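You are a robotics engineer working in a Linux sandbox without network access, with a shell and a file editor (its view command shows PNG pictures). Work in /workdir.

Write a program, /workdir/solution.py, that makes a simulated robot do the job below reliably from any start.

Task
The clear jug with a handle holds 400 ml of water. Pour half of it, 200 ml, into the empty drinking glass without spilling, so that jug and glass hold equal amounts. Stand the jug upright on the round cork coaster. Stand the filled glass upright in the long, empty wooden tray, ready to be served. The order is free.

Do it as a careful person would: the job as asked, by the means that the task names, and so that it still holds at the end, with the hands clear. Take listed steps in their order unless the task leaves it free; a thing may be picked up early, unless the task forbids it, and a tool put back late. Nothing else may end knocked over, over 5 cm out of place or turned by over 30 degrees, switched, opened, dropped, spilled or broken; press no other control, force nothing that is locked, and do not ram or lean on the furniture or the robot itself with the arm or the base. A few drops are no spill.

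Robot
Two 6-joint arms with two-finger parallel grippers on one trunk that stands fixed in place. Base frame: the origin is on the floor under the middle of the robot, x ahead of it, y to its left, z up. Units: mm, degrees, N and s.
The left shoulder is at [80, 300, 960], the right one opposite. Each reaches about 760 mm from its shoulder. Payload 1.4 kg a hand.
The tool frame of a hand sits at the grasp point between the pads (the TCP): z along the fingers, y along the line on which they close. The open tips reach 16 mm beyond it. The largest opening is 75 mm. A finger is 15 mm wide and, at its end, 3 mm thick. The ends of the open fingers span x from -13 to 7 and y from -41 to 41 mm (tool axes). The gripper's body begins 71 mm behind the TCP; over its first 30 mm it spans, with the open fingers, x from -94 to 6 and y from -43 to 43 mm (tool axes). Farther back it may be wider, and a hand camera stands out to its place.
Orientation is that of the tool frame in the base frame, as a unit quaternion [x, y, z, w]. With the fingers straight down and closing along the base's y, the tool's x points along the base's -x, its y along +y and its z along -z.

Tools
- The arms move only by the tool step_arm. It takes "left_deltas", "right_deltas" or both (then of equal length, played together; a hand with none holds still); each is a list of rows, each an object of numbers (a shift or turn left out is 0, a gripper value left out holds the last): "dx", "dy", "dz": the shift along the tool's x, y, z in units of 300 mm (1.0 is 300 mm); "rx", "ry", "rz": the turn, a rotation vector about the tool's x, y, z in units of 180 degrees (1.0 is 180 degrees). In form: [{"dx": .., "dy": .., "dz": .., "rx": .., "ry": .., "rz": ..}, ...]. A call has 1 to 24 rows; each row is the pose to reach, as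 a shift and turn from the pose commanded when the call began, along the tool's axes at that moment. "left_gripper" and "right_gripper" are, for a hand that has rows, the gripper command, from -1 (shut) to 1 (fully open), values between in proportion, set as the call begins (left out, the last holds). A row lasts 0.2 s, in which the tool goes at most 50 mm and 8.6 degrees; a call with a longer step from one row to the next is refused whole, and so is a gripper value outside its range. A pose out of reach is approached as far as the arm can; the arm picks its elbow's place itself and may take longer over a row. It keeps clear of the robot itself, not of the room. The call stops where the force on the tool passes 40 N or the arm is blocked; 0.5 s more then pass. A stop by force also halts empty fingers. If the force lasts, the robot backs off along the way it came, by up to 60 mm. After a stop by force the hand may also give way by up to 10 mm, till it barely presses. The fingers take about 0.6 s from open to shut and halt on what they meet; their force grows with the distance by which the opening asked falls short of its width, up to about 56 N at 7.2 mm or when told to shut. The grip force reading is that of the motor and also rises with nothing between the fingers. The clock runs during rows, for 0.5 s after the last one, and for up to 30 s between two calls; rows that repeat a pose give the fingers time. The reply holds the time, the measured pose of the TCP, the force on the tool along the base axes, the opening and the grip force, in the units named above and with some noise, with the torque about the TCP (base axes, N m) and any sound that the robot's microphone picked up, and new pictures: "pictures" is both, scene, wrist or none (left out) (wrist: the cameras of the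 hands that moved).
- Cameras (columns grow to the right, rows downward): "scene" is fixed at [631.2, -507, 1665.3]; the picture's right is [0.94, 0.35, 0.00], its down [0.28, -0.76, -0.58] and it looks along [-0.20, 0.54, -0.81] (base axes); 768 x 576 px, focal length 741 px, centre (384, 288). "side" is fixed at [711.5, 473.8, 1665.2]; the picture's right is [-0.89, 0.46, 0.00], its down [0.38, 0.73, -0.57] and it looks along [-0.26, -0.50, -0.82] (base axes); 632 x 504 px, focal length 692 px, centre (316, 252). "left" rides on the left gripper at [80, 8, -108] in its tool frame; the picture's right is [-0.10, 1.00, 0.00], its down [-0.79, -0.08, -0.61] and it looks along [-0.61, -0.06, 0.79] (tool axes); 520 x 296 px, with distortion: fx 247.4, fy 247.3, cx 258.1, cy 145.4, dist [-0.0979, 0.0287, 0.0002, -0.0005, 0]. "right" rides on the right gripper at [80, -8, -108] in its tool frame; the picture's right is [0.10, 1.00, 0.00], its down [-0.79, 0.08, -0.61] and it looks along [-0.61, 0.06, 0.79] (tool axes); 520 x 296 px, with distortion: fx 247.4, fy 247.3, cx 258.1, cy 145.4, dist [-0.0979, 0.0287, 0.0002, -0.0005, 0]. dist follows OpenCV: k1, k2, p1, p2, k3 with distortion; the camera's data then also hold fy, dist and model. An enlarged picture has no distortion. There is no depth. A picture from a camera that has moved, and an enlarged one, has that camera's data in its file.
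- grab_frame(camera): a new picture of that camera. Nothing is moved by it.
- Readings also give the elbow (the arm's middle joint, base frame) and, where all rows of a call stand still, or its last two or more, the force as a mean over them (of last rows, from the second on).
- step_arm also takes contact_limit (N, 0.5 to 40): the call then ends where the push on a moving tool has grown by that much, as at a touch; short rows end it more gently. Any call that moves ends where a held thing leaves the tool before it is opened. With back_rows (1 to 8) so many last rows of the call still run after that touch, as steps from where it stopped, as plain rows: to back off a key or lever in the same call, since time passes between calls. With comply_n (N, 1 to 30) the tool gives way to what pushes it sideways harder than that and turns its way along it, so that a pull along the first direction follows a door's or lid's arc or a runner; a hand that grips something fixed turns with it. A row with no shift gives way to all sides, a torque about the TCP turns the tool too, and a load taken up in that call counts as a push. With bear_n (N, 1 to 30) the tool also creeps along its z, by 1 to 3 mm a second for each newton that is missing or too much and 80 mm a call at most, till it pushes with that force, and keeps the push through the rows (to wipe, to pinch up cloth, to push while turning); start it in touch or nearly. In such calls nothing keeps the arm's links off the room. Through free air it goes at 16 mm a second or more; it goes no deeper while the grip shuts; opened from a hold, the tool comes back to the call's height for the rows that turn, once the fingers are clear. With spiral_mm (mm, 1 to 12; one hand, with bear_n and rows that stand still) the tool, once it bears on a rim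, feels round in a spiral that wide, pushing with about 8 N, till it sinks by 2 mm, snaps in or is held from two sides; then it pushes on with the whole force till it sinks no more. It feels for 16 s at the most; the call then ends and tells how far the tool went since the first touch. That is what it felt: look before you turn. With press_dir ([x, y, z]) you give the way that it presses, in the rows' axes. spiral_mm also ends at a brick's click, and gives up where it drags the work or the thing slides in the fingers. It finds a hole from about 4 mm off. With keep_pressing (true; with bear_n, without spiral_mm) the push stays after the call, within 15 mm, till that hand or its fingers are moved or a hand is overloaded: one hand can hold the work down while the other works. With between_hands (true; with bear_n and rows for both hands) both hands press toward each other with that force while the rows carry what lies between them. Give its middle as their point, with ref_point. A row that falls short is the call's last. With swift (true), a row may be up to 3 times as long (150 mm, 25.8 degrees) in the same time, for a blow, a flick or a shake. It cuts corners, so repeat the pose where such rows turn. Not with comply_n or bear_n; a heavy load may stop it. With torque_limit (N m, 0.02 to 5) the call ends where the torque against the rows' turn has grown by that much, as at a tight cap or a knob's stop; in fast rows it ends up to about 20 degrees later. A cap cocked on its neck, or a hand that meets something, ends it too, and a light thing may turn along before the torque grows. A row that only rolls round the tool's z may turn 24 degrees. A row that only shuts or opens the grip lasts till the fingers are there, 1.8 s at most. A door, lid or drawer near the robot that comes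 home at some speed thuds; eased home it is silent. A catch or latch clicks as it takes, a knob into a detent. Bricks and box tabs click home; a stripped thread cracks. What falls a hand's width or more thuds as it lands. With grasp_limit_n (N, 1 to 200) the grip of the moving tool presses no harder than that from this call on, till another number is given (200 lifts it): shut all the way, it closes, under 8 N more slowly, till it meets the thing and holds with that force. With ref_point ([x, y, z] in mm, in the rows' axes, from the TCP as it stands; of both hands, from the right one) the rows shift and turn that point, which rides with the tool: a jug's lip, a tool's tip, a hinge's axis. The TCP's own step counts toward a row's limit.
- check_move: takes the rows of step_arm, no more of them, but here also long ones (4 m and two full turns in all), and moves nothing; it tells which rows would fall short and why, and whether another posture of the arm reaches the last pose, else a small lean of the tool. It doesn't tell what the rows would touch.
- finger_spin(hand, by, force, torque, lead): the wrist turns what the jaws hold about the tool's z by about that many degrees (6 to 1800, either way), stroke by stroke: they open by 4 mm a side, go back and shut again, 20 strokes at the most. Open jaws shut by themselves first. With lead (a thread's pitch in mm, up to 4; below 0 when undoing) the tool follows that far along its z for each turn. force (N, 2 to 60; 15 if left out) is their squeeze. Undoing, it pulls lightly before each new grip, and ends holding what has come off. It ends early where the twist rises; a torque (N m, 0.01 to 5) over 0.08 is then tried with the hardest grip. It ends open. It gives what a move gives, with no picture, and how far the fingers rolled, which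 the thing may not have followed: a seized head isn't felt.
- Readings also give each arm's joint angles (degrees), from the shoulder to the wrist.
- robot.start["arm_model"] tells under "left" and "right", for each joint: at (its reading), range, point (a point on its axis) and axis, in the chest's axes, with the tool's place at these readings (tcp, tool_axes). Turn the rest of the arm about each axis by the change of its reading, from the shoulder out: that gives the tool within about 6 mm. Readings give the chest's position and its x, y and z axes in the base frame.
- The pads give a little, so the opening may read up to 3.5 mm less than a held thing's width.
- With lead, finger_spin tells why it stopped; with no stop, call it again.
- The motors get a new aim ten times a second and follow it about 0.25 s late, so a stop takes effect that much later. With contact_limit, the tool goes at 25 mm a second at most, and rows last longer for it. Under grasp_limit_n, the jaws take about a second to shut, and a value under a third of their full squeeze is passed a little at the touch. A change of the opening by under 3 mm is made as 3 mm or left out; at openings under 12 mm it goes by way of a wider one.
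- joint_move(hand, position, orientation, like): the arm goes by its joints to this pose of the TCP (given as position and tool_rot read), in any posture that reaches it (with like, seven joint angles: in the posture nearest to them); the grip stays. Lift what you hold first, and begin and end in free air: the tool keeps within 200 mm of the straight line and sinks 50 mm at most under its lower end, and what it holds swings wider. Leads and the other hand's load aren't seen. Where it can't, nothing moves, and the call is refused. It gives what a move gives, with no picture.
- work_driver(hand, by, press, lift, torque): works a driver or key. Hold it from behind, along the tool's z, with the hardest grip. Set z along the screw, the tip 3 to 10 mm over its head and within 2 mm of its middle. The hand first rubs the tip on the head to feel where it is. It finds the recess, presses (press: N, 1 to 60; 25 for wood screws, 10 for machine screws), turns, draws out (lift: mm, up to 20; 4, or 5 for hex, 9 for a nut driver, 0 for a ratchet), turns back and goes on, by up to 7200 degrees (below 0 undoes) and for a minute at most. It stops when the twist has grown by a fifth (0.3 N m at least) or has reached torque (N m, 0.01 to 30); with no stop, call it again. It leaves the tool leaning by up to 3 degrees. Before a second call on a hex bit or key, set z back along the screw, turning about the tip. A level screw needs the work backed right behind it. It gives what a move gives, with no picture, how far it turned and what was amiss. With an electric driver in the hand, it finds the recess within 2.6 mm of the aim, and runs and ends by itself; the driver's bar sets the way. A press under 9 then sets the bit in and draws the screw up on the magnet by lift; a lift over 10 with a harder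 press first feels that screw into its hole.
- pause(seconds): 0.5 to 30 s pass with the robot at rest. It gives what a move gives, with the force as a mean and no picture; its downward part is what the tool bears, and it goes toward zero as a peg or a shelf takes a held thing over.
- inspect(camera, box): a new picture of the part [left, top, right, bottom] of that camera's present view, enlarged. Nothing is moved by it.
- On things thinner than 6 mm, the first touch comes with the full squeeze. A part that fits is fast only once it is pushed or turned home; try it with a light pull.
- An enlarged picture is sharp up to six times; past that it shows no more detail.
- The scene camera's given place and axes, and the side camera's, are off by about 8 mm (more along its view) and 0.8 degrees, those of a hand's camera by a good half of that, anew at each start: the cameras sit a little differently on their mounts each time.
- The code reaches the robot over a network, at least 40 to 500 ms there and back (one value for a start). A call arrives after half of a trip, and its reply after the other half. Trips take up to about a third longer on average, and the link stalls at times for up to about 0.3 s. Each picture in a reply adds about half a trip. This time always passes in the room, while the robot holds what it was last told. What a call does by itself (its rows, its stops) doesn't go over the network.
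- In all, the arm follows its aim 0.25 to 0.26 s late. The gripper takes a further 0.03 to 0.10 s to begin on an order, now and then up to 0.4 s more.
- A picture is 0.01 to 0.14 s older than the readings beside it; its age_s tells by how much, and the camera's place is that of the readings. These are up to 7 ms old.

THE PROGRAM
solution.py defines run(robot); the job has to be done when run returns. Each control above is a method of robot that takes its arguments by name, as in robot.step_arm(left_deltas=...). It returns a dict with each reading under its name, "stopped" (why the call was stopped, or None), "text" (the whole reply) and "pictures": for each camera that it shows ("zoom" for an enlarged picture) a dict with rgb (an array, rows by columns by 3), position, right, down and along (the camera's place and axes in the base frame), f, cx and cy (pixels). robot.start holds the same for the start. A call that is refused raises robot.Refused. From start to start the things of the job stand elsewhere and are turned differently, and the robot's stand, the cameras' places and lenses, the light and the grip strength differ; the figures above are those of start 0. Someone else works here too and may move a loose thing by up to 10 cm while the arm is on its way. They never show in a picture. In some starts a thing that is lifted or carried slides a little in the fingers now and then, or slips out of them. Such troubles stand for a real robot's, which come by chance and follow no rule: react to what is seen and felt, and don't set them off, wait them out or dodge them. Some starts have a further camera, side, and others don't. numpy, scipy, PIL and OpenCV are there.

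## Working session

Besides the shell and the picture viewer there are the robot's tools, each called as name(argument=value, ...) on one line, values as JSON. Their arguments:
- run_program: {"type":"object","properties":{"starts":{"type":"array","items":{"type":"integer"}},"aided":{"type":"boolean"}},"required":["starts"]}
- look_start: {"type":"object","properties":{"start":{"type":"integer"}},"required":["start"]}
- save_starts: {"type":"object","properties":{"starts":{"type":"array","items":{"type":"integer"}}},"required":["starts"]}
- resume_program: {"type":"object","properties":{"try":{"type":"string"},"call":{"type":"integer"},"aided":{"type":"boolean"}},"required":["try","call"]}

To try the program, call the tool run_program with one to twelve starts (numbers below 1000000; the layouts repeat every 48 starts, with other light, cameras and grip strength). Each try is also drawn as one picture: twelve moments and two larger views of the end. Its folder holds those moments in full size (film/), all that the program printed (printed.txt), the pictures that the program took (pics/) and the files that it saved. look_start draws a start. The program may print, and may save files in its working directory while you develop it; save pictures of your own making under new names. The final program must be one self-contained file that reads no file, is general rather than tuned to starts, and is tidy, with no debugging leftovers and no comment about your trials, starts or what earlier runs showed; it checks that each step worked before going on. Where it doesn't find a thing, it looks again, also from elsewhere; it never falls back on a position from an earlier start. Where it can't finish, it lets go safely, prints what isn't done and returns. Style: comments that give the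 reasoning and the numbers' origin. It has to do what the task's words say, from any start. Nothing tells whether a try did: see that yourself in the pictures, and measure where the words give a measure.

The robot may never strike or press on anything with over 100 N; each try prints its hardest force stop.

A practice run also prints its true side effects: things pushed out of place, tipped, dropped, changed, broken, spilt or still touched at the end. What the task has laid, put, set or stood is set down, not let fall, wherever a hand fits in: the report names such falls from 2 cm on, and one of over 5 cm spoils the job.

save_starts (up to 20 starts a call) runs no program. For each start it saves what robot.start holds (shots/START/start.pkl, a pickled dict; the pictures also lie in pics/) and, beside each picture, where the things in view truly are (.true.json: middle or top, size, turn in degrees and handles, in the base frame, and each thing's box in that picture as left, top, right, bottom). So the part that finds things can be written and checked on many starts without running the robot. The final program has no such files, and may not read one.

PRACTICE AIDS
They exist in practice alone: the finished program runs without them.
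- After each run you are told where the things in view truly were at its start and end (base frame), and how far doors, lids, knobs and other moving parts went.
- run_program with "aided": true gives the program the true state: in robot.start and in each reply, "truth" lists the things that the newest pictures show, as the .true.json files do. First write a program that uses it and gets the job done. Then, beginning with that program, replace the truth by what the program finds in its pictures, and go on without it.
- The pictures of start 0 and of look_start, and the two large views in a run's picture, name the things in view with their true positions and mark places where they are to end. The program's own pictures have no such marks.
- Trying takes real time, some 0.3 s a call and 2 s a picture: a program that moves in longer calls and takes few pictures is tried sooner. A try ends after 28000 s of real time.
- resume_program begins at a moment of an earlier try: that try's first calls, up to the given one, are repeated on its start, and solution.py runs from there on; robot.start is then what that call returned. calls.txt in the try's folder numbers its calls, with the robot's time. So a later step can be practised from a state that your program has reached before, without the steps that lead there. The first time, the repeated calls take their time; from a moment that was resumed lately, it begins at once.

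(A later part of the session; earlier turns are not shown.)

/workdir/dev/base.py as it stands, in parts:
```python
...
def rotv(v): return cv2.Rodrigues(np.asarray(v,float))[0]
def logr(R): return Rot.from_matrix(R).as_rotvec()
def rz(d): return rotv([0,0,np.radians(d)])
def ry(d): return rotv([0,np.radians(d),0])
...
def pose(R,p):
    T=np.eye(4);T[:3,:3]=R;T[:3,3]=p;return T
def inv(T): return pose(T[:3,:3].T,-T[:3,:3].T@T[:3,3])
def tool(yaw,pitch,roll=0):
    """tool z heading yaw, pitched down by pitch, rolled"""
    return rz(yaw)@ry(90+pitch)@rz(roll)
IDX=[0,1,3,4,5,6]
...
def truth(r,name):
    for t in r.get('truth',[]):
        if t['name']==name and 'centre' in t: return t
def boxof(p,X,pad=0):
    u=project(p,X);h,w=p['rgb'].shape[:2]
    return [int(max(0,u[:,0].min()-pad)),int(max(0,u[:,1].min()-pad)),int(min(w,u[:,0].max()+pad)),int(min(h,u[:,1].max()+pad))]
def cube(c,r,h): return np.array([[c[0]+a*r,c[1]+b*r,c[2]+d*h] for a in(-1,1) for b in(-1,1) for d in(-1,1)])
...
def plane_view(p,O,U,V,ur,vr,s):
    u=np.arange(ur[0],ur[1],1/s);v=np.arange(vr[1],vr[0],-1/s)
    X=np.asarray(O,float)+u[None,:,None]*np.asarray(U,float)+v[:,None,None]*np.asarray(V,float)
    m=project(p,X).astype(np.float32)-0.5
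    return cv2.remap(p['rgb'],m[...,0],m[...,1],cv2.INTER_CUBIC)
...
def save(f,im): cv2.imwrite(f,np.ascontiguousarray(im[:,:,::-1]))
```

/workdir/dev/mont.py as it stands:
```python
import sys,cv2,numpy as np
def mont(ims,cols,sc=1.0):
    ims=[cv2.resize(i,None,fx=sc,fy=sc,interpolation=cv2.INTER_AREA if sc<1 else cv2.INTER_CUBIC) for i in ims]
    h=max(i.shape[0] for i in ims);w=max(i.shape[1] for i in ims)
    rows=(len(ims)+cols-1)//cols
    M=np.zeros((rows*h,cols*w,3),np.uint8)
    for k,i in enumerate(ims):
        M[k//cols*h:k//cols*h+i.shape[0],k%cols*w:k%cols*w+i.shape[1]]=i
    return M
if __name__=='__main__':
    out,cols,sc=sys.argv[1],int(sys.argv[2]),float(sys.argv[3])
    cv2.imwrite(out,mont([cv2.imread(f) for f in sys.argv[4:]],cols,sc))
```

```bash
cd /workdir; cat > dev/arm.py <<'E'
KP=np.array([80,80,80,10,10,10.])
class Arm:
    def __init__(s,robot,side,state):
        s.robot=robot;s.side=side;s.r=state;s.sg=1 if side=='right' else -1
        s.lim=np.array(robot.start['arm_model'][side]['range'])[IDX]
        s.cmd=s.T;s.bias=np.zeros(6);s.mass=0;s.com=np.zeros(3);s.aim=s.T;s.log=[]
    @property
    def T(s): return pose(Rot.from_quat(s.r[s.side+'_tool_rot']).as_matrix(),s.r[s.side+'_position'])
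    @property
    def opening(s): return s.r[s.side+'_opening']
    def ik(s,T):
        T=np.asarray(T);R=T[...,:3,:3];p=T[...,:3,3]
        W=p-R[...,0]*44.3-R[...,2]*166.5-np.array([60,-300*s.sg,0])
        yaw=np.arctan2(W[...,1],W[...,0]);c,n=np.cos(yaw),np.sin(yaw)
        rad=np.stack([c,n,0*c],-1);tan=np.stack([-n,c,0*c],-1)
        z=R[...,2];q6=np.arcsin(np.clip((z*tan).sum(-1),-1,1));pit=np.arctan2(-z[...,2],(z*rad).sum(-1))
        x0=-rad*np.sin(pit)[...,None]-np.array([0,0,1])*np.cos(pit)[...,None];y0=np.cross(z,x0)
        q7=np.arctan2((R[...,0]*y0).sum(-1),(R[...,0]*x0).sum(-1))
        r5=np.hypot(W[...,0],W[...,1])-20-74*np.cos(pit);z5=W[...,2]-960+74*np.sin(pit)
        d=np.hypot(r5,z5);a,b=264,252.2
        e=np.arccos(np.clip((d*d-a*a-b*b)/(2*a*b),-1,1))
        up=np.arctan2(z5,r5)+np.arctan2(b*np.sin(e),a+b*np.cos(e))
        return np.degrees(np.stack([yaw,up,e,pit-e+up,q6,q7],-1)),a+b-d
    def chain(s,q):
        R=rz(q[0]);P=[np.array([60,-300*s.sg,960.])];A=[R[:,2]];y=R[:,1]
        P.append(P[0]+20*R[:,0]);A.append(-y);R=R@ry(-q[1])
        P.append(P[1]+264*R[:,0]);A.append(y);R=R@ry(q[2])
        P.append(P[2]+252.2*R[:,0]);A.append(y);R=R@ry(q[3])
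        P.append(P[3]+74*R[:,0]);A.append(R[:,2]);R=R@rz(q[4])
        P.append(P[4]);A.append(R[:,0]);R=R@ry(90)@rz(q[5])
        return pose(R,P[4]+R@[44.3,0,166.5]),np.array(P),np.array(A)
    def torque(s,q,mass):
        T,P,A=s.chain(q);c=T[:3,:3]@s.com+T[:3,3]
        return (np.cross((c-P)/1000,[0,0,-9.81*mass])*A).sum(1)
    def follow(s,Ts,mass=None,learn=1.0,**kw):
        ms=np.linspace(s.mass,s.mass if mass is None else mass,len(Ts)+1)[1:];s.mass=ms[-1]
        Cs=[]
        for T,m in zip(Ts,ms):
            q=s.ik(T)[0];Cs.append(s.chain(q-np.degrees(s.torque(q,m)/KP)+s.bias)[0])
        for k in range(0,len(Cs),24):
            rows=[]
            for C in Cs[k:k+24]:
                D=inv(s.cmd)@C
                rows.append(dict(zip(('dx','dy','dz','rx','ry','rz'),map(float,np.r_[D[:3,3]/300,logr(D[:3,:3])/np.pi]))))
            r=s.robot.step_arm(**{s.side+'_deltas':rows},**kw);s.r.update(r);s.cmd=C
            for l in r['text'].split('\n'):
                if 'reach' in l or 'sound' in l or 'heard' in l: print('!!',l)
            if r['stopped']:
                print('STOP',r['stopped']);s.cmd=s.T;s.aim=s.T;return r
        qm=s.ik(s.T)[0];s.bias+=learn*(q-qm);s.aim=Ts[-1]
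        s.log.append(dict(q=qm,qc=s.ik(C)[0],tau=s.torque(qm,1.0),mass=s.mass,F=s.r[s.side+'_wrist_force'],M=s.r[s.side+'_ft_torque'],qt=q))
        return r
    def go(s,T,mm=30,deg=6,n=1,fix=0,tag=None,**kw):
        T0=s.aim;v=logr(T[:3,:3]@T0[:3,:3].T);d=T[:3,3]-T0[:3,3]
        n=max(n,int(np.ceil(max(np.linalg.norm(d)/mm,np.degrees(np.linalg.norm(v))/deg))))
        r=s.follow([pose(rotv(v*k/n)@T0[:3,:3],T0[:3,3]+d*k/n) for k in range(1,n+1)],**kw)
        for _ in range(fix): r=s.follow([T,T])
        if tag: print(tag,'err',np.round(s.T[:3,3]-T[:3,3],1),np.round(np.degrees(logr(s.T[:3,:3]@T[:3,:3].T)),1),'op',s.opening,'bias',s.bias.round(1))
        return r
    def grip(s,mm,**kw):
        r=s.robot.step_arm(**{s.side+'_deltas':[{}],s.side+'_gripper':float(np.clip(mm/37.5-1,-1,1))},**kw);s.r.update(r);return r
def campose(h,target,yaw,pitch,dist,z):
    R=tool(yaw,pitch);c=np.array([target[0]-dist*np.cos(np.radians(yaw)),target[1]-dist*np.sin(np.radians(yaw)),z])
    return pose(R,c-R@np.array([80,8 if h=='left' else -8,-108]))
def tr(*p): return pose(np.eye(3),p)
E
cat > dev/e3.py <<'E'
def run(robot):
    st=dict(robot.start);A=Arm(robot,'right',st);L=Arm(robot,'left',st)
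    print(np.round(A.chain(A.ik(A.T)[0])[0]-A.T,2).max())
    def snap(tag,cam='scene',r=110,c=None):
        c=(A.T@inv(g))[:3]@[10,0,90,1] if c is None else c
        x=robot.inspect(camera=cam,box=boxof(robot.start['pictures'][cam],cube(c,r,r)));J=truth(x,'water jug')
        E=A.T@inv(g)
        if J: print(tag,'jug',J['centre'],J['yaw'],J['tilt'],'exp',(E[:3]@[17.5,0,84,1]).round(0),np.degrees(np.arccos(E[2,2])).round(1),'op',A.opening)
    J=truth(robot.start,'water jug');G=np.array(truth(robot.start,'tumbler')['centre']);yaw=J['yaw']
    JP=pose(rz(yaw),np.array([*J['centre'][:2],750])-17.5*rz(yaw)[:,0])
    R=tool(90,12);g=pose(R,np.array([72,0,96])+10*R[:,2])
    A.grip(36)
    A.go(JP@tr(0,-70,30)@g,tag='pre');A.go(JP@tr(0,-50,0)@g,fix=1,tag='pre')
    robot.grab_frame(camera='right')
    A.go(JP@g,mm=8,fix=1,tag='in');robot.grab_frame(camera='right');snap('at')
    A.grip(0);snap('shut');robot.grab_frame(camera='right')
    A.com=inv(g)[:3]@[3,0,55,1]
    A.go(JP@g,mass=0.7,n=8,learn=0,tag='load');snap('load')
    A.go(tr(0,0,20)@JP@g,mm=5,tag='lift');A.go(A.aim,tag='lift');snap('lift');robot.grab_frame(camera='right')
    if A.opening<3: return
    L.go(campose('left',G,-15,48,270,900),tag='cam')
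    def jp(t,psi=125):
        R=rz(psi+180)@ry(-t);lip=np.array([G[0],G[1],842+20])-15*rz(psi)[:,0]
        p=lip-R@[-52,0,167];low=p[2]-43*np.sin(np.radians(t));p[2]+=max(0,775-low)
        return pose(R,p)
    A.go(tr(*(-70*rz(125)[:,0]))@jp(0)@g,mm=15,deg=3,tag='near')
    if A.opening<3: return
    for t in(15,30,40,50,55,60,63,66,69,72,74,76,78):
        T=jp(t);T[:3,3]-=max(0,70-1.6*t)*rz(125)[:,0]
        A.go(T@g,mm=10,deg=2,tag='t%d'%t)
        if A.opening<3: return
        if t>=50:
            st.update(robot.pause(seconds=3))
            snap('t%d'%t,c=G+[0,-20,50],r=80)
            p=robot.grab_frame(camera='left')['pictures']['left']
            robot.inspect(camera='left',box=boxof(p,cube(G+[0,0,10],50,70),10))
    for t in(70,60,45,30,15,0):
        T=jp(t);T[:3,3]-=max(0,70-1.6*t)*rz(125)[:,0]
        A.go(T@g,mm=10,deg=2,tag='t%d'%t)
    A.go(tr(0,0,20)@JP@g,mm=15,deg=3,fix=1,tag='back');snap('back')
    A.go(JP@g,mm=4,learn=0,tag='down');A.go(JP@g,mass=0,n=8,learn=0,tag='unload');snap('down')
    A.grip(36);snap('open');A.go(JP@tr(0,-60,0)@g,mm=10)
    for cam in('scene','side'): snap('end',cam,55,G);snap('end',cam,90)
    pickle.dump(A.log,open('log.pkl','wb'))
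E
cat dev/base.py dev/arm.py dev/e3.py > solution.py
```

```text
(no output)
```

run_program(starts=[14], aided=true)

```text
start 14: the program crashed; ended at 26 s after 23 calls; force stops 0; side effects: water jug is still touched; picture: runs/006_start14/film.png
truly, at the start (base frame, mm): water jug middle [542.0, -100.0, 834.0], turned -73.0 degrees; tumbler middle [542.0, 123.0, 796.0], turned -36.0 degrees; coaster top [400.0, -155.0, 756.0], turned -71.0 degrees; string tray top [700.0, -17.0, 754.0], turned -88.0 degrees; practice notebook middle [470.0, 350.0, 758.0], turned -84.0 degrees; coaster middle [400.0, -155.0, 753.0], turned -71.0 degrees; pencil middle [440.0, 465.0, 756.0], turned 7.0 degrees; computer mouse middle [730.0, 295.0, 771.0], turned -80.0 degrees; mahogany ukulele middle [477.0, 770.0, 789.0], turned -26.0 degrees; desk lamp arm middle [677.0, 355.0, 1181.0], turned to 0.1 degrees (shut -25.0, open 30.0); desk pad middle [594.0, 654.0, 751.0], turned -90.0 degrees; string tray middle [700.0, -17.0, 770.0], turned -88.0 degrees
truly, at the end (base frame, mm): water jug middle [617.0, -1.0, 853.0], turned -46.0 degrees; tumbler middle [542.0, 123.0, 796.0], turned -36.0 degrees; coaster top [400.0, -155.0, 756.0], turned -71.0 degrees; string tray top [737.0, -7.0, 754.0], turned -91.0 degrees; string tray middle [737.0, -7.0, 770.0], turned -91.0 degrees; practice notebook middle [470.0, 350.0, 758.0], turned -84.0 degrees; desk lamp button middle [910.0, 10.0, 773.0], slid to -0.0 (shut 0.0, open 3.0); coaster middle [400.0, -155.0, 753.0], turned -71.0 degrees; desk lamp middle [960.0, -10.0, 940.0], turned -90.0 degrees; pencil middle [440.0, 465.0, 756.0], turned 7.0 degrees; computer mouse middle [730.0,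 295.0, 771.0], turned -80.0 degrees; desk lamp cord middle [1016.0, -179.0, 768.0]
truly, parts that move: desk lamp arm turns from -25 (shut) to 30 (open) degrees: 0.1 at the start, 0.1 to 0.1 on the way, 0.1 at the end; desk lamp button slides from 0 (shut) to 3 (open) mm: -0 at the start, -0 to -0 on the way, -0 at the end
0.0
pre err [ 1.6 -0.4  3.8] [ 0.4  0.1 -0.1] op 36.1 bias [ 0.2 -0.8  0.4 -1.2 -0.2 -0.4]
pre err [-0.2 -0.1 -1. ] [-0.3 -0.1  0.2] op 36.1 bias [ 0.1 -0.7 -0.1 -1.1 -0.  -0.1]
in err [ 1.2 -1.   0.5] [-0.1 -0.2 -0.2] op 35.9 bias [ 0.3 -0.6 -0.7  0.7  0.   0.2]
at jug [545.0, -101.0, 834.0] -69.0 0 exp [ 543. -101.  834.] 0.2 op 35.9
shut jug [545.0, -96.0, 837.0] -68.0 3 exp [545. -96. 842.] 2.8 op 14.5
load err [4.4 4.5 9.6] [ 3.  -1.3  0. ] op 14.5 bias [ 0.3 -0.6 -0.7  0.7  0.   0.2]
load jug [545.0, -95.0, 837.0] -68.0 3 exp [547. -95. 846.] 3.3 op 14.5
lift err [ 2.3  3.2 -6.6] [1.1 0.4 0. ] op 14.5 bias [ 0.2  1.1  0.2  1.5 -0.1 -1. ]
lift err [-0.5  0.5 -3.3] [-0.8  0.8  0.2] op 14.5 bias [ 0.1  1.1  0.5  0.2 -0.2 -0.4]
lift jug [539.0, -100.0, 840.0] -67.0 7 exp [ 541. -100.  850.] 1.1 op 14.5
cam err [-0.1 -1.5 -2.9] [-0.   0.6 -0.4] op 75.0 bias [-0.   0.7  0.4 -0.2  0.5 -0.1]
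near err [-4.2 -5.4  1.5] [-1.   0.3 -0.7] op 14.5 bias [ 0.2 -0.4 -1.4 -0.3  0.6  0.3]
t15 err [  0.6   9.3 -11.4] [1.3 1.2 1.8] op 14.5 bias [ 0.   1.8  0.5 -0.3 -1.4 -1.1]
STOP stopped in row 8 (right hand): the arm was blocked; the commanded pose is now the measured one
t30 err [ -1.6  -7.1 -14.4] [-2.4  1.9 -1. ] op 14.5 bias [ 0.   1.8  0.5 -0.3 -1.4 -1.1]
Traceback (most recent call last):
  File "solution.py", line 200, in run
    A.go(T@g,mm=10,deg=2,tag='t%d'%t)
    ~~~~^^^^^^^^^^^^^^^^^^^^^^^^^^^^^
  File "solution.py", line 161, in go
    r=s.follow([pose(rotv(v*k/n)@T0[:3,:3],T0[:3,3]+d*k/n) for k in range(1,n+1)],**kw)
  File "solution.py", line 150, in follow
    r=s.robot.step_arm(**{s.side+'_deltas':rows},**kw);s.r.update(r);s.cmd=C
Refused: row 1 steps farther than a row can; nothing moved
```

```bash
cd /workdir; python3 - <<'E'
s=open('dev/e3.py').read()
s=s.replace("p[2]+=max(0,775-low)","p[2]+=max(0,812-low-max(0,t-40)*0.8)").replace("842+20","842+28").replace("A.go(tr(0,0,20)@JP@g,mm=5","A.go(tr(0,0,65)@JP@g,mm=5").replace("A.go(tr(0,0,20)@JP@g,mm=15","A.go(tr(0,0,65)@JP@g,mm=15").replace("psi=125","psi=100").replace("rz(125)","rz(100)")
s=s.replace("A.go(T@g,mm=10,deg=2,tag='t%d'%t)\n    A.go(tr","A.go(T@g,mm=10,deg=2)\n    A.go(tr")
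open('dev/e3.py','w').write(s)
E
cat dev/base.py dev/arm.py dev/e3.py > solution.py
```

```text
(no output)
```

run_program(starts=[14], aided=true)

```text
start 14: the program crashed; ended at 22 s after 21 calls; force stops 0; side effects: water jug is still touched; picture: runs/007_start14/film.png
truly, at the start (base frame, mm): water jug middle [542.0, -100.0, 834.0], turned -73.0 degrees; tumbler middle [542.0, 123.0, 796.0], turned -36.0 degrees; coaster top [400.0, -155.0, 756.0], turned -71.0 degrees; string tray top [700.0, -17.0, 754.0], turned -88.0 degrees; practice notebook middle [470.0, 350.0, 758.0], turned -84.0 degrees; coaster middle [400.0, -155.0, 753.0], turned -71.0 degrees; pencil middle [440.0, 465.0, 756.0], turned 7.0 degrees; computer mouse middle [730.0, 295.0, 771.0], turned -80.0 degrees; mahogany ukulele middle [477.0, 770.0, 789.0], turned -26.0 degrees; desk lamp arm middle [677.0, 355.0, 1181.0], turned to 0.1 degrees (shut -25.0, open 30.0); desk pad middle [594.0, 654.0, 751.0], turned -90.0 degrees; string tray middle [700.0, -17.0, 770.0], turned -88.0 degrees
truly, at the end (base frame, mm): water jug middle [541.0, -43.0, 844.0], turned -71.0 degrees; tumbler middle [542.0, 123.0, 796.0], turned -36.0 degrees; coaster top [400.0, -155.0, 756.0], turned -71.0 degrees; string tray top [700.0, -17.0, 754.0], turned -88.0 degrees; string tray middle [700.0, -17.0, 770.0], turned -88.0 degrees; coaster middle [400.0, -155.0, 753.0], turned -71.0 degrees; practice notebook middle [470.0, 350.0, 758.0], turned -84.0 degrees; pencil middle [440.0, 465.0, 756.0], turned 7.0 degrees; desk lamp button middle [910.0, 10.0, 773.0], slid to -0.0 (shut 0.0, open 3.0); computer mouse middle [730.0, 295.0, 771.0], turned -80.0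 degrees; desk lamp middle [960.0, -10.0, 940.0], turned -90.0 degrees
truly, parts that move: desk lamp arm turns from -25 (shut) to 30 (open) degrees: 0.1 at the start, 0.1 to 0.1 on the way, 0.1 at the end; desk lamp button slides from 0 (shut) to 3 (open) mm: -0 at the start, -0 to -0 on the way, -0 at the end
0.0
pre err [ 2.4 -0.7  4.7] [ 0.2 -0.2 -0.2] op 36.1 bias [ 0.2 -0.8  0.4 -0.9 -0.  -0.1]
pre err [ 0.   0.8 -0.9] [0.1 0.1 0.1] op 36.1 bias [ 0.1 -0.4 -0.1 -0.5 -0.4 -0.3]
in err [ 0.9 -1.   1.1] [ 0.1 -0.5 -0.4] op 35.9 bias [ 0.3 -0.6 -0.8  0.9 -0.1 -0.2]
at jug [545.0, -101.0, 834.0] -69.0 0 exp [ 543. -101.  835.] 0.5 op 35.9
shut jug [545.0, -98.0, 836.0] -69.0 2 exp [546. -98. 841.] 2.2 op 15.0
load err [5.4 3.  9. ] [ 2.2 -1.4 -0.3] op 15.0 bias [ 0.3 -0.6 -0.8  0.9 -0.1 -0.2]
load jug [546.0, -97.0, 836.0] -68.0 2 exp [548. -97. 844.] 2.6 op 15.0
lift err [ -1.9  -0.4 -19.4] [-1.1  2.4 -0.2] op 15.0 bias [ 0.1  1.4 -0.4 -0.1  0.3  0.1]
lift err [ 0.8 -0.6  3.8] [-0.4  0.  -0.1] op 15.0 bias [ 0.1  0.8 -0.1 -1.2  0.5  0.4]
lift jug [539.0, -100.0, 893.0] -67.0 5 exp [ 543. -101.  902.] 0.4 op 15.0
cam err [ 0.5 -2.3 -2.5] [ 0.   0.6 -0.3] op 75.0 bias [ 0.2  0.9  0.7 -0.4  0.3  0.1]
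STOP stopped in row 5 (right hand): the arm was blocked; the commanded pose is now the measured one
near err [-21.7 -11.8 -40.8] [-6.5  7.7  1.2] op 15.2 bias [ 0.1  0.8 -0.1 -1.2  0.5  0.4]
Traceback (most recent call last):
  File "solution.py", line 200, in run
    A.go(T@g,mm=10,deg=2,tag='t%d'%t)
    ~~~~^^^^^^^^^^^^^^^^^^^^^^^^^^^^^
  File "solution.py", line 161, in go
    r=s.follow([pose(rotv(v*k/n)@T0[:3,:3],T0[:3,3]+d*k/n) for k in range(1,n+1)],**kw)
  File "solution.py", line 150, in follow
    r=s.robot.step_arm(**{s.side+'_deltas':rows},**kw);s.r.update(r);s.cmd=C
Refused: row 1 steps farther than a row can; nothing moved
```

```bash
cd /workdir; python3 - <<'E'
s=open('dev/arm.py').read()
s=s.replace("print('STOP',r['stopped']);s.cmd=s.T;s.aim=s.T;return r","print('STOP',r['stopped'][:60]);s.cmd=s.T;s.aim=s.T;s.mass=0;return r")
open('dev/arm.py','w').write(s)
E
cat > dev/e4.py <<'E'
def run(robot):
    st=dict(robot.start);A=Arm(robot,'right',st)
    J=truth(robot.start,'water jug');yaw=J['yaw']
    JP=pose(rz(yaw),np.array([*J['centre'][:2],750])-17.5*rz(yaw)[:,0])
    R=tool(90,12);g=pose(R,np.array([72,0,96])+10*R[:,2])
    A.grip(36)
    A.go(JP@tr(0,-70,30)@g);A.go(JP@tr(0,-50,0)@g,fix=1)
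    A.go(JP@g,mm=8,fix=1);A.grip(0)
    A.com=inv(g)[:3]@[3,0,55,1]
    H=tr(0,0,22)@JP@g
    def lift():
        A.go(A.aim,mass=0.7,n=8,learn=0);A.go(H,mm=3,deg=0.5,fix=1)
    lift()
    def rep(tag,r):
        print(tag,'STOP' if r['stopped'] else 'ok','C-M',(A.cmd[:3,3]-A.T[:3,3]).round(0),'dq',(A.ik(A.cmd)[0]-A.ik(A.T)[0]).round(1),'t',r['clock'])
        if r['stopped']: lift()
        return r['stopped']
    rep('still',A.go(H,n=24))
    for nm,d in(('y',tr(0,60,0)),('x',tr(-50,0,0)),('z',tr(0,0,40)),('rz',None)):
        for v in(3,8,15,30):
            T=d@H if d is not None else pose(rz(-20)@H[:3,:3],H[:3,3])
            if rep(nm+'+ %d'%v,A.go(T,mm=v,deg=v/4)): break
            if rep(nm+'- %d'%v,A.go(H,mm=v,deg=v/4)): break
    A.go(JP@g,mm=3,learn=0);A.go(JP@g,mass=0,n=8,learn=0);A.grip(36);A.go(JP@tr(0,-60,0)@g,mm=10)
    pickle.dump(A.log,open('log.pkl','wb'))
E
cat dev/base.py dev/arm.py dev/e4.py > solution.py
```

```text
(no output)
```

run_program(starts=[14], aided=true)

```text
start 14: the program crashed; ended at 66 s after 27 calls; force stops 0; side effects: water jug is still touched; picture: runs/008_start14/film.png
truly, at the start (base frame, mm): water jug middle [542.0, -100.0, 834.0], turned -73.0 degrees; tumbler middle [542.0, 123.0, 796.0], turned -36.0 degrees; coaster top [400.0, -155.0, 756.0], turned -71.0 degrees; string tray top [700.0, -17.0, 754.0], turned -88.0 degrees; practice notebook middle [470.0, 350.0, 758.0], turned -84.0 degrees; coaster middle [400.0, -155.0, 753.0], turned -71.0 degrees; pencil middle [440.0, 465.0, 756.0], turned 7.0 degrees; computer mouse middle [730.0, 295.0, 771.0], turned -80.0 degrees; mahogany ukulele middle [477.0, 770.0, 789.0], turned -26.0 degrees; desk lamp arm middle [677.0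, 355.0, 1181.0], turned to 0.1 degrees (shut -25.0, open 30.0); desk pad middle [594.0, 654.0, 751.0], turned -90.0 degrees; string tray middle [700.0, -17.0, 770.0], turned -88.0 degrees
truly, at the end (base frame, mm): water jug middle [531.0, -105.0, 841.0], turned -67.0 degrees; tumbler middle [542.0, 123.0, 796.0], turned -36.0 degrees; coaster top [400.0, -155.0, 756.0], turned -71.0 degrees; string tray top [700.0, -17.0, 754.0], turned -88.0 degrees; practice notebook middle [470.0, 350.0, 758.0], turned -84.0 degrees; coaster middle [400.0, -155.0, 753.0], turned -71.0 degrees; string tray middle [700.0, -17.0, 770.0], turned -88.0 degrees; pencil middle [440.0, 465.0, 756.0], turned 7.0 degrees; computer mouse middle [730.0, 295.0, 771.0], turned -80.0 degrees; mahogany ukulele middle [477.0, 770.0, 789.0], turned -26.0 degrees; desk lamp button middle [910.0, 10.0, 773.0], slid to -0.0 (shut 0.0, open 3.0); desk lamp arm middle [677.0, 355.0, 1181.0], turned to 0.1 degrees (shut -25.0, open 30.0); desk lamp middle [960.0, -10.0, 940.0], turned -90.0 degrees; desk pad middle [594.0, 654.0, 751.0], turned -90.0 degrees
truly, parts that move: desk lamp arm turns from -25 (shut) to 30 (open) degrees: 0.1 at the start, 0.1 to 0.1 on the way, 0.1 at the end; desk lamp button slides from 0 (shut) to 3 (open) mm: -0 at the start, -0 to -0 on the way, -0 at the end
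still ok C-M [22. 10. 87.] dq [ -0.    3.6  -1.7 -10.5   0.6   3.2] t 21.4
y+ 3 ok C-M [20. 15. 81.] dq [ 0.3  2.4 -2.8 -9.4  0.2  3.6] t 26.0
y- 3 ok C-M [21.  8. 84.] dq [-0.5  3.8 -1.4 -9.8  1.7  2.7] t 30.6
y+ 8 ok C-M [20. 14. 78.] dq [ 0.2  2.3 -2.6 -9.5  0.2  3.5] t 32.8
y- 8 ok C-M [20.  6. 83.] dq [-0.4  4.1 -1.1 -9.4  0.8  2.3] t 34.9
STOP stopped in row 4 (right hand): the arm was blocked; the comm
y+ 15 STOP C-M [0. 0. 0.] dq [0. 0. 0. 0. 0. 0.] t 36.8
x+ 3 ok C-M [16. 11. 67.] dq [ 0.3  4.1 -1.  -6.8  0.2  2.5] t 47.9
STOP stopped in row 17 (right hand): the arm was blocked; the com
x- 3 STOP C-M [0. 0. 0.] dq [0. 0. 0. 0. 0. 0.] t 52.4
STOP stopped in row 8 (right hand): the arm was blocked; the comm
z+ 3 ok C-M [18.  7. 50.] dq [ 0.   2.7 -2.3 -2.8  0.2  1. ] t 61.6
STOP stopped in row 14 (right hand): the arm was blocked; the com
z- 3 STOP C-M [0. 0. 0.] dq [0. 0. 0. 0. 0. 0.] t 65.5
Traceback (most recent call last):
  File "solution.py", line 193, in run
    if rep(nm+'- %d'%v,A.go(H,mm=v,deg=v/4)): break
       ~~~^^^^^^^^^^^^^^^^^^^^^^^^^^^^^^^^^^
  File "solution.py", line 186, in rep
    if r['stopped']: lift()
                     ~~~~^^
  File "solution.py", line 182, in lift
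    A.go(A.aim,mass=0.7,n=8,learn=0);A.go(H,mm=3,deg=0.5,fix=1)
    ~~~~^^^^^^^^^^^^^^^^^^^^^^^^^^^^
  File "solution.py", line 161, in go
    r=s.follow([pose(rotv(v*k/n)@T0[:3,:3],T0[:3,3]+d*k/n) for k in range(1,n+1)],**kw)
  File "solution.py", line 150, in follow
    r=s.robot.step_arm(**{s.side+'_deltas':rows},**kw);s.r.update(r);s.cmd=C
Refused: row 1 steps farther than a row can; nothing moved
```

```bash
cd /workdir; cat > dev/e4.py <<'E'
def run(robot):
    st=dict(robot.start);A=Arm(robot,'right',st)
    J=truth(robot.start,'water jug');yaw=J['yaw']
    JP=pose(rz(yaw),np.array([*J['centre'][:2],750])-17.5*rz(yaw)[:,0])
    R=tool(90,12);g=pose(R,np.array([72,0,96])+10*R[:,2])
    A.grip(36)
    A.go(JP@tr(0,-70,30)@g);A.go(JP@tr(0,-50,0)@g,fix=1)
    A.go(JP@g,mm=8,fix=1);A.grip(0)
    A.com=inv(g)[:3]@[3,0,55,1]
    H=tr(0,0,35)@JP@g
    def mv(T,n,pad,mass=None,learn=0):
        T0=A.aim;v=logr(T[:3,:3]@T0[:3,:3].T);d=T[:3,3]-T0[:3,3]
        t=st['clock'];r=A.follow([pose(rotv(v*k/n)@T0[:3,:3],T0[:3,3]+d*k/n) for k in range(1,n+1)]+[T]*pad,mass=mass,learn=learn)
        print('n',n,'pad',pad,'d',d.round(0),'STOP' if r['stopped'] else 'ok','C-M',(A.cmd[:3,3]-A.T[:3,3]).round(0),'dq',(A.ik(A.cmd)[0]-A.ik(A.T)[0]).round(1),'dt',round(r['clock']-t,1),'z',A.T[2,3])
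        if r['stopped']:
            A.bias[:]=0;A.go(A.aim,mass=0.4,n=8,learn=0);A.go(A.aim,mass=0.7,n=8,learn=0);A.go(H,mm=3,deg=.5,learn=0)
    mv(A.aim,8,0,0.7);mv(H,10,0,learn=1)
    for n,pad in((4,4),(4,2),(4,1),(4,0),(2,4),(2,0)):
        mv(tr(0,60,0)@H,n,pad);mv(H,n,pad)
    for n,pad in((16,0),(4,3),(4,0)):
        mv(tr(20,0,0)@H,n,pad);mv(tr(-30,0,0)@H,n,pad);mv(H,n,pad)
    for n,pad in((16,0),(4,3),(4,0)):
        mv(tr(0,0,30)@H,n,pad);mv(H,n,pad)
    A.go(JP@g,mm=3,learn=0);A.go(JP@g,mass=0,n=8,learn=0);A.grip(36);A.go(JP@tr(0,-60,0)@g,mm=10)
    pickle.dump(A.log,open('log.pkl','wb'))
E
cat dev/base.py dev/arm.py dev/e4.py > solution.py
```

```text
(no output)
```

run_program(starts=[14], aided=true)

```text
start 14: the program ran to its end; ended at 89 s after 43 calls; force stops 0; side effects: none; picture: runs/009_start14/film.png
truly, at the start (base frame, mm): water jug middle [542.0, -100.0, 834.0], turned -73.0 degrees; tumbler middle [542.0, 123.0, 796.0], turned -36.0 degrees; coaster top [400.0, -155.0, 756.0], turned -71.0 degrees; string tray top [700.0, -17.0, 754.0], turned -88.0 degrees; practice notebook middle [470.0, 350.0, 758.0], turned -84.0 degrees; coaster middle [400.0, -155.0, 753.0], turned -71.0 degrees; pencil middle [440.0, 465.0, 756.0], turned 7.0 degrees; computer mouse middle [730.0, 295.0, 771.0], turned -80.0 degrees; mahogany ukulele middle [477.0, 770.0, 789.0], turned -26.0 degrees; desk lamp arm middle [677.0, 355.0, 1181.0], turned to 0.1 degrees (shut -25.0, open 30.0); desk pad middle [594.0, 654.0, 751.0], turned -90.0 degrees; string tray middle [700.0, -17.0, 770.0], turned -88.0 degrees
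truly, at the end (base frame, mm): water jug middle [515.0, -119.0, 834.0], turned -58.0 degrees; tumbler middle [542.0, 123.0, 796.0], turned -36.0 degrees; string tray top [700.0, -17.0, 754.0], turned -88.0 degrees; coaster middle [400.0, -155.0, 753.0], turned -71.0 degrees; practice notebook middle [470.0, 350.0, 758.0], turned -84.0 degrees; pencil middle [440.0, 465.0, 756.0], turned 7.0 degrees; string tray middle [700.0, -17.0, 770.0], turned -88.0 degrees; computer mouse middle [730.0, 295.0, 771.0], turned -80.0 degrees; mahogany ukulele middle [477.0, 770.0, 789.0], turned -26.0 degrees; desk lamp arm middle [677.0, 355.0, 1181.0], turned to 0.1 degrees (shut -25.0, open 30.0); desk pad middle [594.0, 654.0, 751.0], turned -90.0 degrees; desk lamp button middle [910.0, 10.0, 773.0], slid to -0.0 (shut 0.0, open 3.0)
truly, parts that move: desk lamp arm turns from -25 (shut) to 30 (open) degrees: 0.1 at the start, 0.1 to 0.1 on the way, 0.1 at the end; desk lamp button slides from 0 (shut) to 3 (open) mm: -0 at the start, -0 to -0 on the way, -0 at the end
 -0.1 -2.2 -1.2 -0.7] dt 2.1 z 854.0
n 4 pad 2 d [ 0. 60.  0.] ok C-M [ 7. 12. 19.] dq [ 0.7  0.1 -1.  -2.9  0.6  0.7] dt 1.8 z 859.8
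n 4 pad 2 d [  0. -60.   0.] ok C-M [ 9. -7. 24.] dq [-0.7  2.  -0.2 -1.4 -0.9 -0.8] dt 1.8 z 854.6
n 4 pad 1 d [ 0. 60.  0.] ok C-M [ 7. 13. 19.] dq [ 0.7  0.2 -1.5 -1.8  0.7  0.9] dt 1.5 z 860.3
n 4 pad 1 d [  0. -60.   0.] ok C-M [ 9. -7. 24.] dq [-0.7  1.9 -0.1 -1.6 -0.7 -0.6] dt 1.6 z 855.4
n 4 pad 0 d [ 0. 60.  0.] ok C-M [ 7. 13. 19.] dq [ 0.7  0.4 -1.4 -1.6  0.6  0.9] dt 1.4 z 860.4
n 4 pad 0 d [  0. -60.   0.] ok C-M [ 9. -7. 24.] dq [-0.7  2.1 -0.2 -1.1 -0.8 -0.6] dt 1.3 z 855.3
n 2 pad 4 d [ 0. 60.  0.] ok C-M [ 8. 12. 19.] dq [ 0.6  0.2 -1.7 -1.4  0.6  0.9] dt 1.8 z 860.4
n 2 pad 4 d [  0. -60.   0.] ok C-M [ 7. -6. 23.] dq [-0.6  2.2  0.2 -1.4 -0.7 -0.6] dt 1.8 z 855.6
n 2 pad 0 d [ 0. 60.  0.] ok C-M [ 7. 11. 18.] dq [ 0.4  0.4 -1.1 -1.8  0.7  1. ] dt 1.0 z 860.7
n 2 pad 0 d [  0. -60.   0.] ok C-M [ 7. -7. 22.] dq [-0.6  2.1  0.2 -1.3 -0.9 -0.6] dt 1.0 z 856.5
n 16 pad 0 d [20.  0.  0.] ok C-M [17. -7. 24.] dq [-0.8  0.4 -1.7 -2.4 -1.3 -0.5] dt 3.7 z 855.0
n 16 pad 0 d [-50.   0.   0.] ok C-M [ 3.  7. 20.] dq [ 0.4  2.   0.  -1.   0.6  0.3] dt 3.8 z 858.7
n 16 pad 0 d [30.  0.  0.] ok C-M [12.  2. 21.] dq [-0.2  0.5 -1.4 -2.2 -0.3  0.6] dt 3.8 z 857.7
n 4 pad 3 d [20.  0.  0.] ok C-M [14. -2. 22.] dq [-0.4  0.4 -1.5 -2.2 -0.8  0.4] dt 2.0 z 857.2
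n 4 pad 3 d [-50.   0.   0.] ok C-M [ 3.  6. 20.] dq [ 0.3  2.2  0.  -0.5  0.7  0.3] dt 1.9 z 858.6
n 4 pad 3 d [30.  0.  0.] ok C-M [14. -0. 21.] dq [-0.5  0.5 -1.7 -1.8  0.1  0.3] dt 2.0 z 857.6
n 4 pad 0 d [20.  0.  0.] ok C-M [14. -3. 22.] dq [-0.5  0.5 -1.5 -2.  -0.8  0.2] dt 1.4 z 856.7
n 4 pad 0 d [-50.   0.   0.] ok C-M [ 3.  6. 20.] dq [ 0.3  1.9  0.  -1.1  0.7  0.3] dt 1.4 z 859.2
n 4 pad 0 d [30.  0.  0.] ok C-M [14.  1. 21.] dq [-0.3  0.4 -1.7 -1.9 -0.4  0.5] dt 1.3 z 857.5
n 16 pad 0 d [ 0.  0. 30.] ok C-M [18.  6. 49.] dq [-0.2  3.  -1.7 -3.1  0.3  1.1] dt 3.8 z 859.7
n 16 pad 0 d [  0.   0. -30.] ok C-M [12.  3. 21.] dq [-0.   0.1 -1.  -3.6 -0.3  0.8] dt 3.8 z 858.2
n 4 pad 3 d [ 0.  0. 30.] ok C-M [18.  6. 50.] dq [-0.1  2.9 -1.7 -3.4  0.3  1.2] dt 1.9 z 859.4
n 4 pad 3 d [  0.   0. -30.] ok C-M [11.  3. 21.] dq [-0.1  0.2 -1.1 -3.2 -0.   0.9] dt 2.0 z 858.4
n 4 pad 0 d [ 0.  0. 30.] ok C-M [18.  6. 49.] dq [-0.2  3.1 -1.6 -3.   0.6  1. ] dt 1.4 z 859.5
n 4 pad 0 d [  0.   0. -30.] ok C-M [11.  3. 20.] dq [-0.1  0.1 -0.9 -3.5 -0.1  1. ] dt 1.4 z 858.7
```

```bash
cd /workdir; head -9 runs/009_start14/printed.txt; head -24 runs/009_start14/calls.txt | tr '\n' ';'
```

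```text
n 8 pad 0 d [0. 0. 0.] ok C-M [17.  9. 54.] dq [ 0.3  1.7 -1.7 -6.9  0.   0.7] dt 2.2 z 853.4
n 10 pad 0 d [ 0.  0. 35.] ok C-M [20. 12. 82.] dq [ 0.3  3.9 -1.6 -8.8  0.3  2.7] dt 2.6 z 862.8
STOP stopped in row 8 (right hand): the arm was blocked; the comm
n 4 pad 4 d [ 0. 60.  0.] STOP C-M [0. 0. 0.] dq [0. 0. 0. 0. 0. 0.] dt 2.6 z 861.7
STOP stopped in row 8 (right hand): the arm was blocked; the comm
n 4 pad 4 d [0. 0. 0.] ok C-M [10. -9. 25.] dq [-0.8  1.8 -0.1 -2.2 -1.2 -0.7] dt 2.1 z 854.0
n 4 pad 2 d [ 0. 60.  0.] ok C-M [ 7. 12. 19.] dq [ 0.7  0.1 -1.  -2.9  0.6  0.7] dt 1.8 z 859.8
n 4 pad 2 d [  0. -60.   0.] ok C-M [ 9. -7. 24.] dq [-0.7  2.  -0.2 -1.4 -0.9 -0.8] dt 1.8 z 854.6
n 4 pad 1 d [ 0. 60.  0.] ok C-M [ 7. 13. 19.] dq [ 0.7  0.2 -1.5 -1.8  0.7  0.9] dt 1.5 z 860.3
1 1.5 s step_arm;2 4.9 s step_arm;3 5.8 s step_arm;4 6.8 s step_arm;5 8.8 s step_arm;6 9.8 s step_arm;7 10.7 s step_arm;8 12.9 s step_arm;9 15.5 s step_arm;10 18.1 s step_arm;11 20.3 s step_arm;12 23.0 s step_arm;13 27.4 s step_arm;14 29.5 s step_arm;15 31.3 s step_arm;16 33.1 s step_arm;17 34.6 s step_arm;18 36.2 s step_arm;19 37.6 s step_arm;20 38.9 s step_arm;21 40.7 s step_arm;22 42.5 s step_arm;23 43.5 s step_arm;24 44.5 s step_arm;
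```

```bash
cd /workdir; cat > dev/e5.py <<'E'
def run(robot):
    st=dict(robot.start);A=Arm(robot,'right',st)
    A.grip(0)
    for name,T,step in(('radial',pose(tool(5,35),[600,-210,760]),8),('radial',pose(tool(5,35),[600,-210,760]),35),('tang',pose(tool(-50,35),[560,-220,760]),8)):
        A.bias[:]=0
        A.go(tr(0,0,120)@T);A.go(tr(0,0,15)@T,fix=1)
        out=[]
        for d in range(step+24 if step<10 else step,140,step):
            # command the joints as if a weight had to be pushed down
            A.com=np.zeros(3);q=A.ik(T)[0];m=-0.1
            u=(A.chain(q-np.degrees(A.torque(q,m)/KP))[0]-T)[2,3];m*=d/-u
            r=A.go(T,n=6,mass=m,learn=0)
            if r['stopped']: print(name,out[-2:],'STOP at',d);break
            out.append((d,(A.cmd[:3,3]-A.T[:3,3]).round(0).tolist(),(A.ik(A.cmd)[0]-A.ik(A.T)[0]).round(1).tolist(),st['right_wrist_force']))
        else: print(name,out[-2:],'no stop')
        A.go(tr(0,0,120)@T,mass=0,n=12,learn=0)
E
cat dev/base.py dev/arm.py dev/e5.py > solution.py
```

```text
(no output)
```

run_program(starts=[29])

```text
start 29: the program ran to its end; ended at 59 s after 31 calls; force stops 1, the hardest at 40 N; side effects: none; picture: runs/010_start29/film.png
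truly, at the start (base frame, mm): water jug middle [465.0, -79.0, 834.0], turned -178.0 degrees; tumbler middle [448.0, 106.0, 796.0], turned 117.0 degrees; coaster top [310.0, -100.0, 756.0], turned -77.0 degrees; string tray top [687.0, 135.0, 754.0], turned -131.0 degrees; practice notebook middle [420.0, 450.0, 758.0], turned -84.0 degrees; coaster middle [310.0, -100.0, 753.0], turned -77.0 degrees; pencil middle [390.0, 565.0, 756.0], turned 7.0 degrees; computer mouse middle [680.0, 395.0, 771.0], turned -80.0 degrees; string tray middle [687.0, 135.0, 770.0], turned -131.0 degrees; desk lamp arm middle [627.0, 455.0, 1181.0], turned to 0.1 degrees (shut -25.0, open 30.0)
truly, at the end (base frame, mm): water jug middle [483.0, -65.0, 834.0], turned -168.0 degrees; tumbler middle [448.0, 106.0, 796.0], turned 117.0 degrees; coaster top [310.0, -100.0, 756.0], turned -77.0 degrees; string tray top [687.0, 135.0, 754.0], turned -131.0 degrees; practice notebook middle [420.0, 450.0, 758.0], turned -84.0 degrees; coaster middle [310.0, -100.0, 753.0], turned -77.0 degrees; pencil middle [390.0, 565.0, 756.0], turned 7.0 degrees; computer mouse middle [680.0, 395.0, 771.0], turned -80.0 degrees; string tray middle [687.0, 135.0, 770.0], turned -131.0 degrees; desk lamp arm middle [627.0, 455.0, 1181.0], turned to 0.1 degrees (shut -25.0, open 30.0); desk lamp cord middle [966.0, -79.0, 768.0]
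truly, parts that move: desk lamp arm turns from -25 (shut) to 30 (open) degrees: 0.1 at the start, 0.1 to 0.1 on the way, 0.1 at the end; desk lamp button slides from 0 (shut) to 3 (open) mm: -0 at the start, -0 to -0 on the way, -0 at the end
radial [(128, [-2.0, -0.0, -3.0], [-0.0, -0.5, -0.1, -0.1, 0.1, -0.1], [-3.7, -0.5, 2.4]), (136, [-3.0, -1.0, -5.0], [-0.1, -0.9, -0.1, -0.2, 0.0, -0.1], [-2.6, -0.5, 2.0])] no stop
radial [(70, [-7.0, -1.0, -5.0], [0.0, -0.2, 0.4, 0.9, -0.1, 0.3], [0.3, -0.4, 2.1]), (105, [-5.0, -0.0, -6.0], [0.1, -0.7, 0.2, 0.0, 0.0, 0.2], [-0.9, -0.8, 1.5])] no stop
STOP stopped in row 6 (right hand): the force on the tool passed 
tang [] STOP at 32
```

```bash
cd /workdir; cat > dev/topv.py <<'E'
import sys;sys.path.insert(0,'dev')
from base import *
from mont import mont
import os
def things(s):
    T={}
    d=pickle.load(open(f'shots/{s}/start.pkl','rb'))
    for c in d['pictures']:
        for t in json.load(open(f'shots/{s}/pics/000_{c}.true.json'))['things']:
            if 'centre' in t or t['name'] not in T: T[t['name']]=t
    return d,T
if __name__=='__main__':
    print([(s,things(s)[1].get('practice notebook',{}).get('centre',[0,0])[:2]) for s in range(36)])
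    ims=[]
    for s in(4,14,29):
        d,T=things(s)
        im=plane_view(d['pictures']['scene'],[0,0,750],[0,-1,0],[1,0,0],(-600,500),(100,1050),0.5)
        for y in range(-500,601,100):
            for x in range(100,1051,100): cv2.circle(im,(int((600-y)*.5),int((1050-x)*.5)),2,(255,0,0) if y==0 or x==500 else (255,255,0),-1)
        ims.append(im)
    save('view/m1.png',mont(ims,3))
E
python3 dev/topv.py
```

```text
[(0, [470.0, 350.0]), (1, [420.0, 350.0]), (2, [470.0, 300.0]), (3, [470.0, 250.0]), (4, [520.0, 300.0]), (5, [420.0, 350.0]), (6, [470.0, 300.0]), (7, [470.0, 350.0]), (8, [470.0, 300.0]), (9, [420.0, 350.0]), (10, [520.0, 450.0]), (11, [470.0, 300.0]), (12, [420.0, 250.0]), (13, [520.0, 350.0]), (14, [470.0, 350.0]), (15, [470.0, 400.0]), (16, [420.0, 350.0]), (17, [470.0, 300.0]), (18, [420.0, 350.0]), (19, [470.0, 300.0]), (20, [420.0, 300.0]), (21, [470.0, 300.0]), (22, [470.0, 300.0]), (23, [420.0, 300.0]), (24, [420.0, 250.0]), (25, [520.0, 300.0]), (26, [470.0, 250.0]), (27, [420.0, 250.0]), (28, [470.0, 250.0]), (29, [420.0, 450.0]), (30, [757.0, 163.0]), (31, [470.0, 250.0]), (32, [420.0, 350.0]), (33, [420.0, 300.0]), (34, [470.0, 300.0]), (35, [420.0, 350.0])]
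```

View /workdir/view/m1.png

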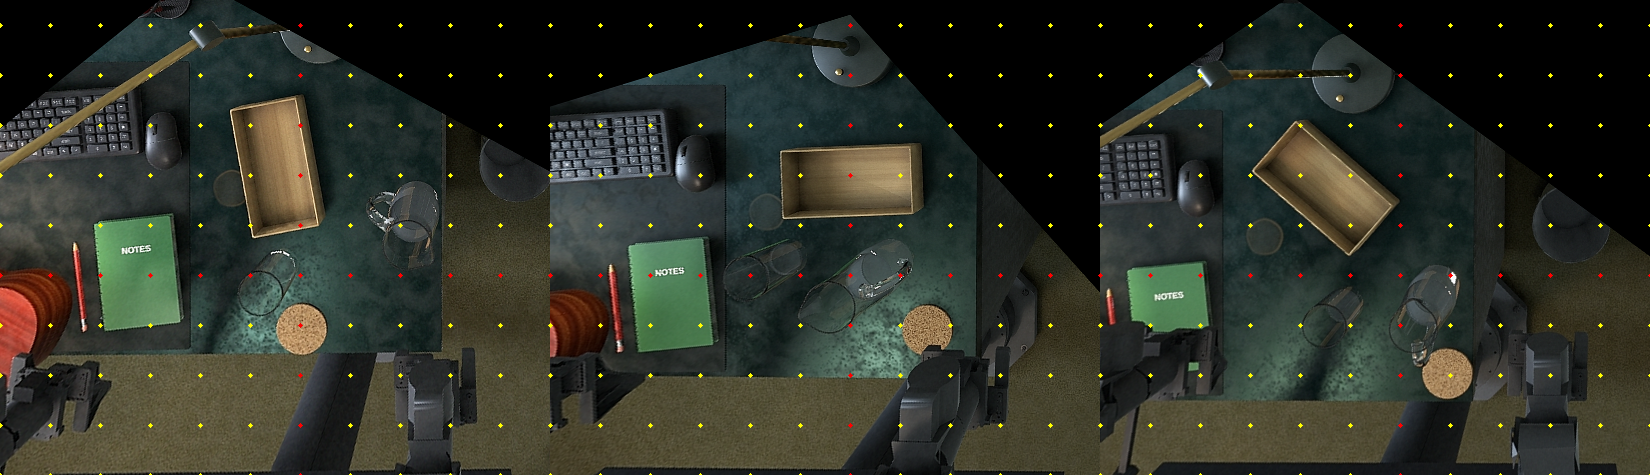

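```bash
cd /workdir; sed -i 's/\[600,-210,760\]/[560,-150,760]/g; s/\[560,-220,760\]/[520,-220,760]/; s/tool(5,35)/tool(15,35)/g' dev/e5.py; cat dev/base.py dev/arm.py dev/e5.py > solution.py
```

```text
(no output)
```

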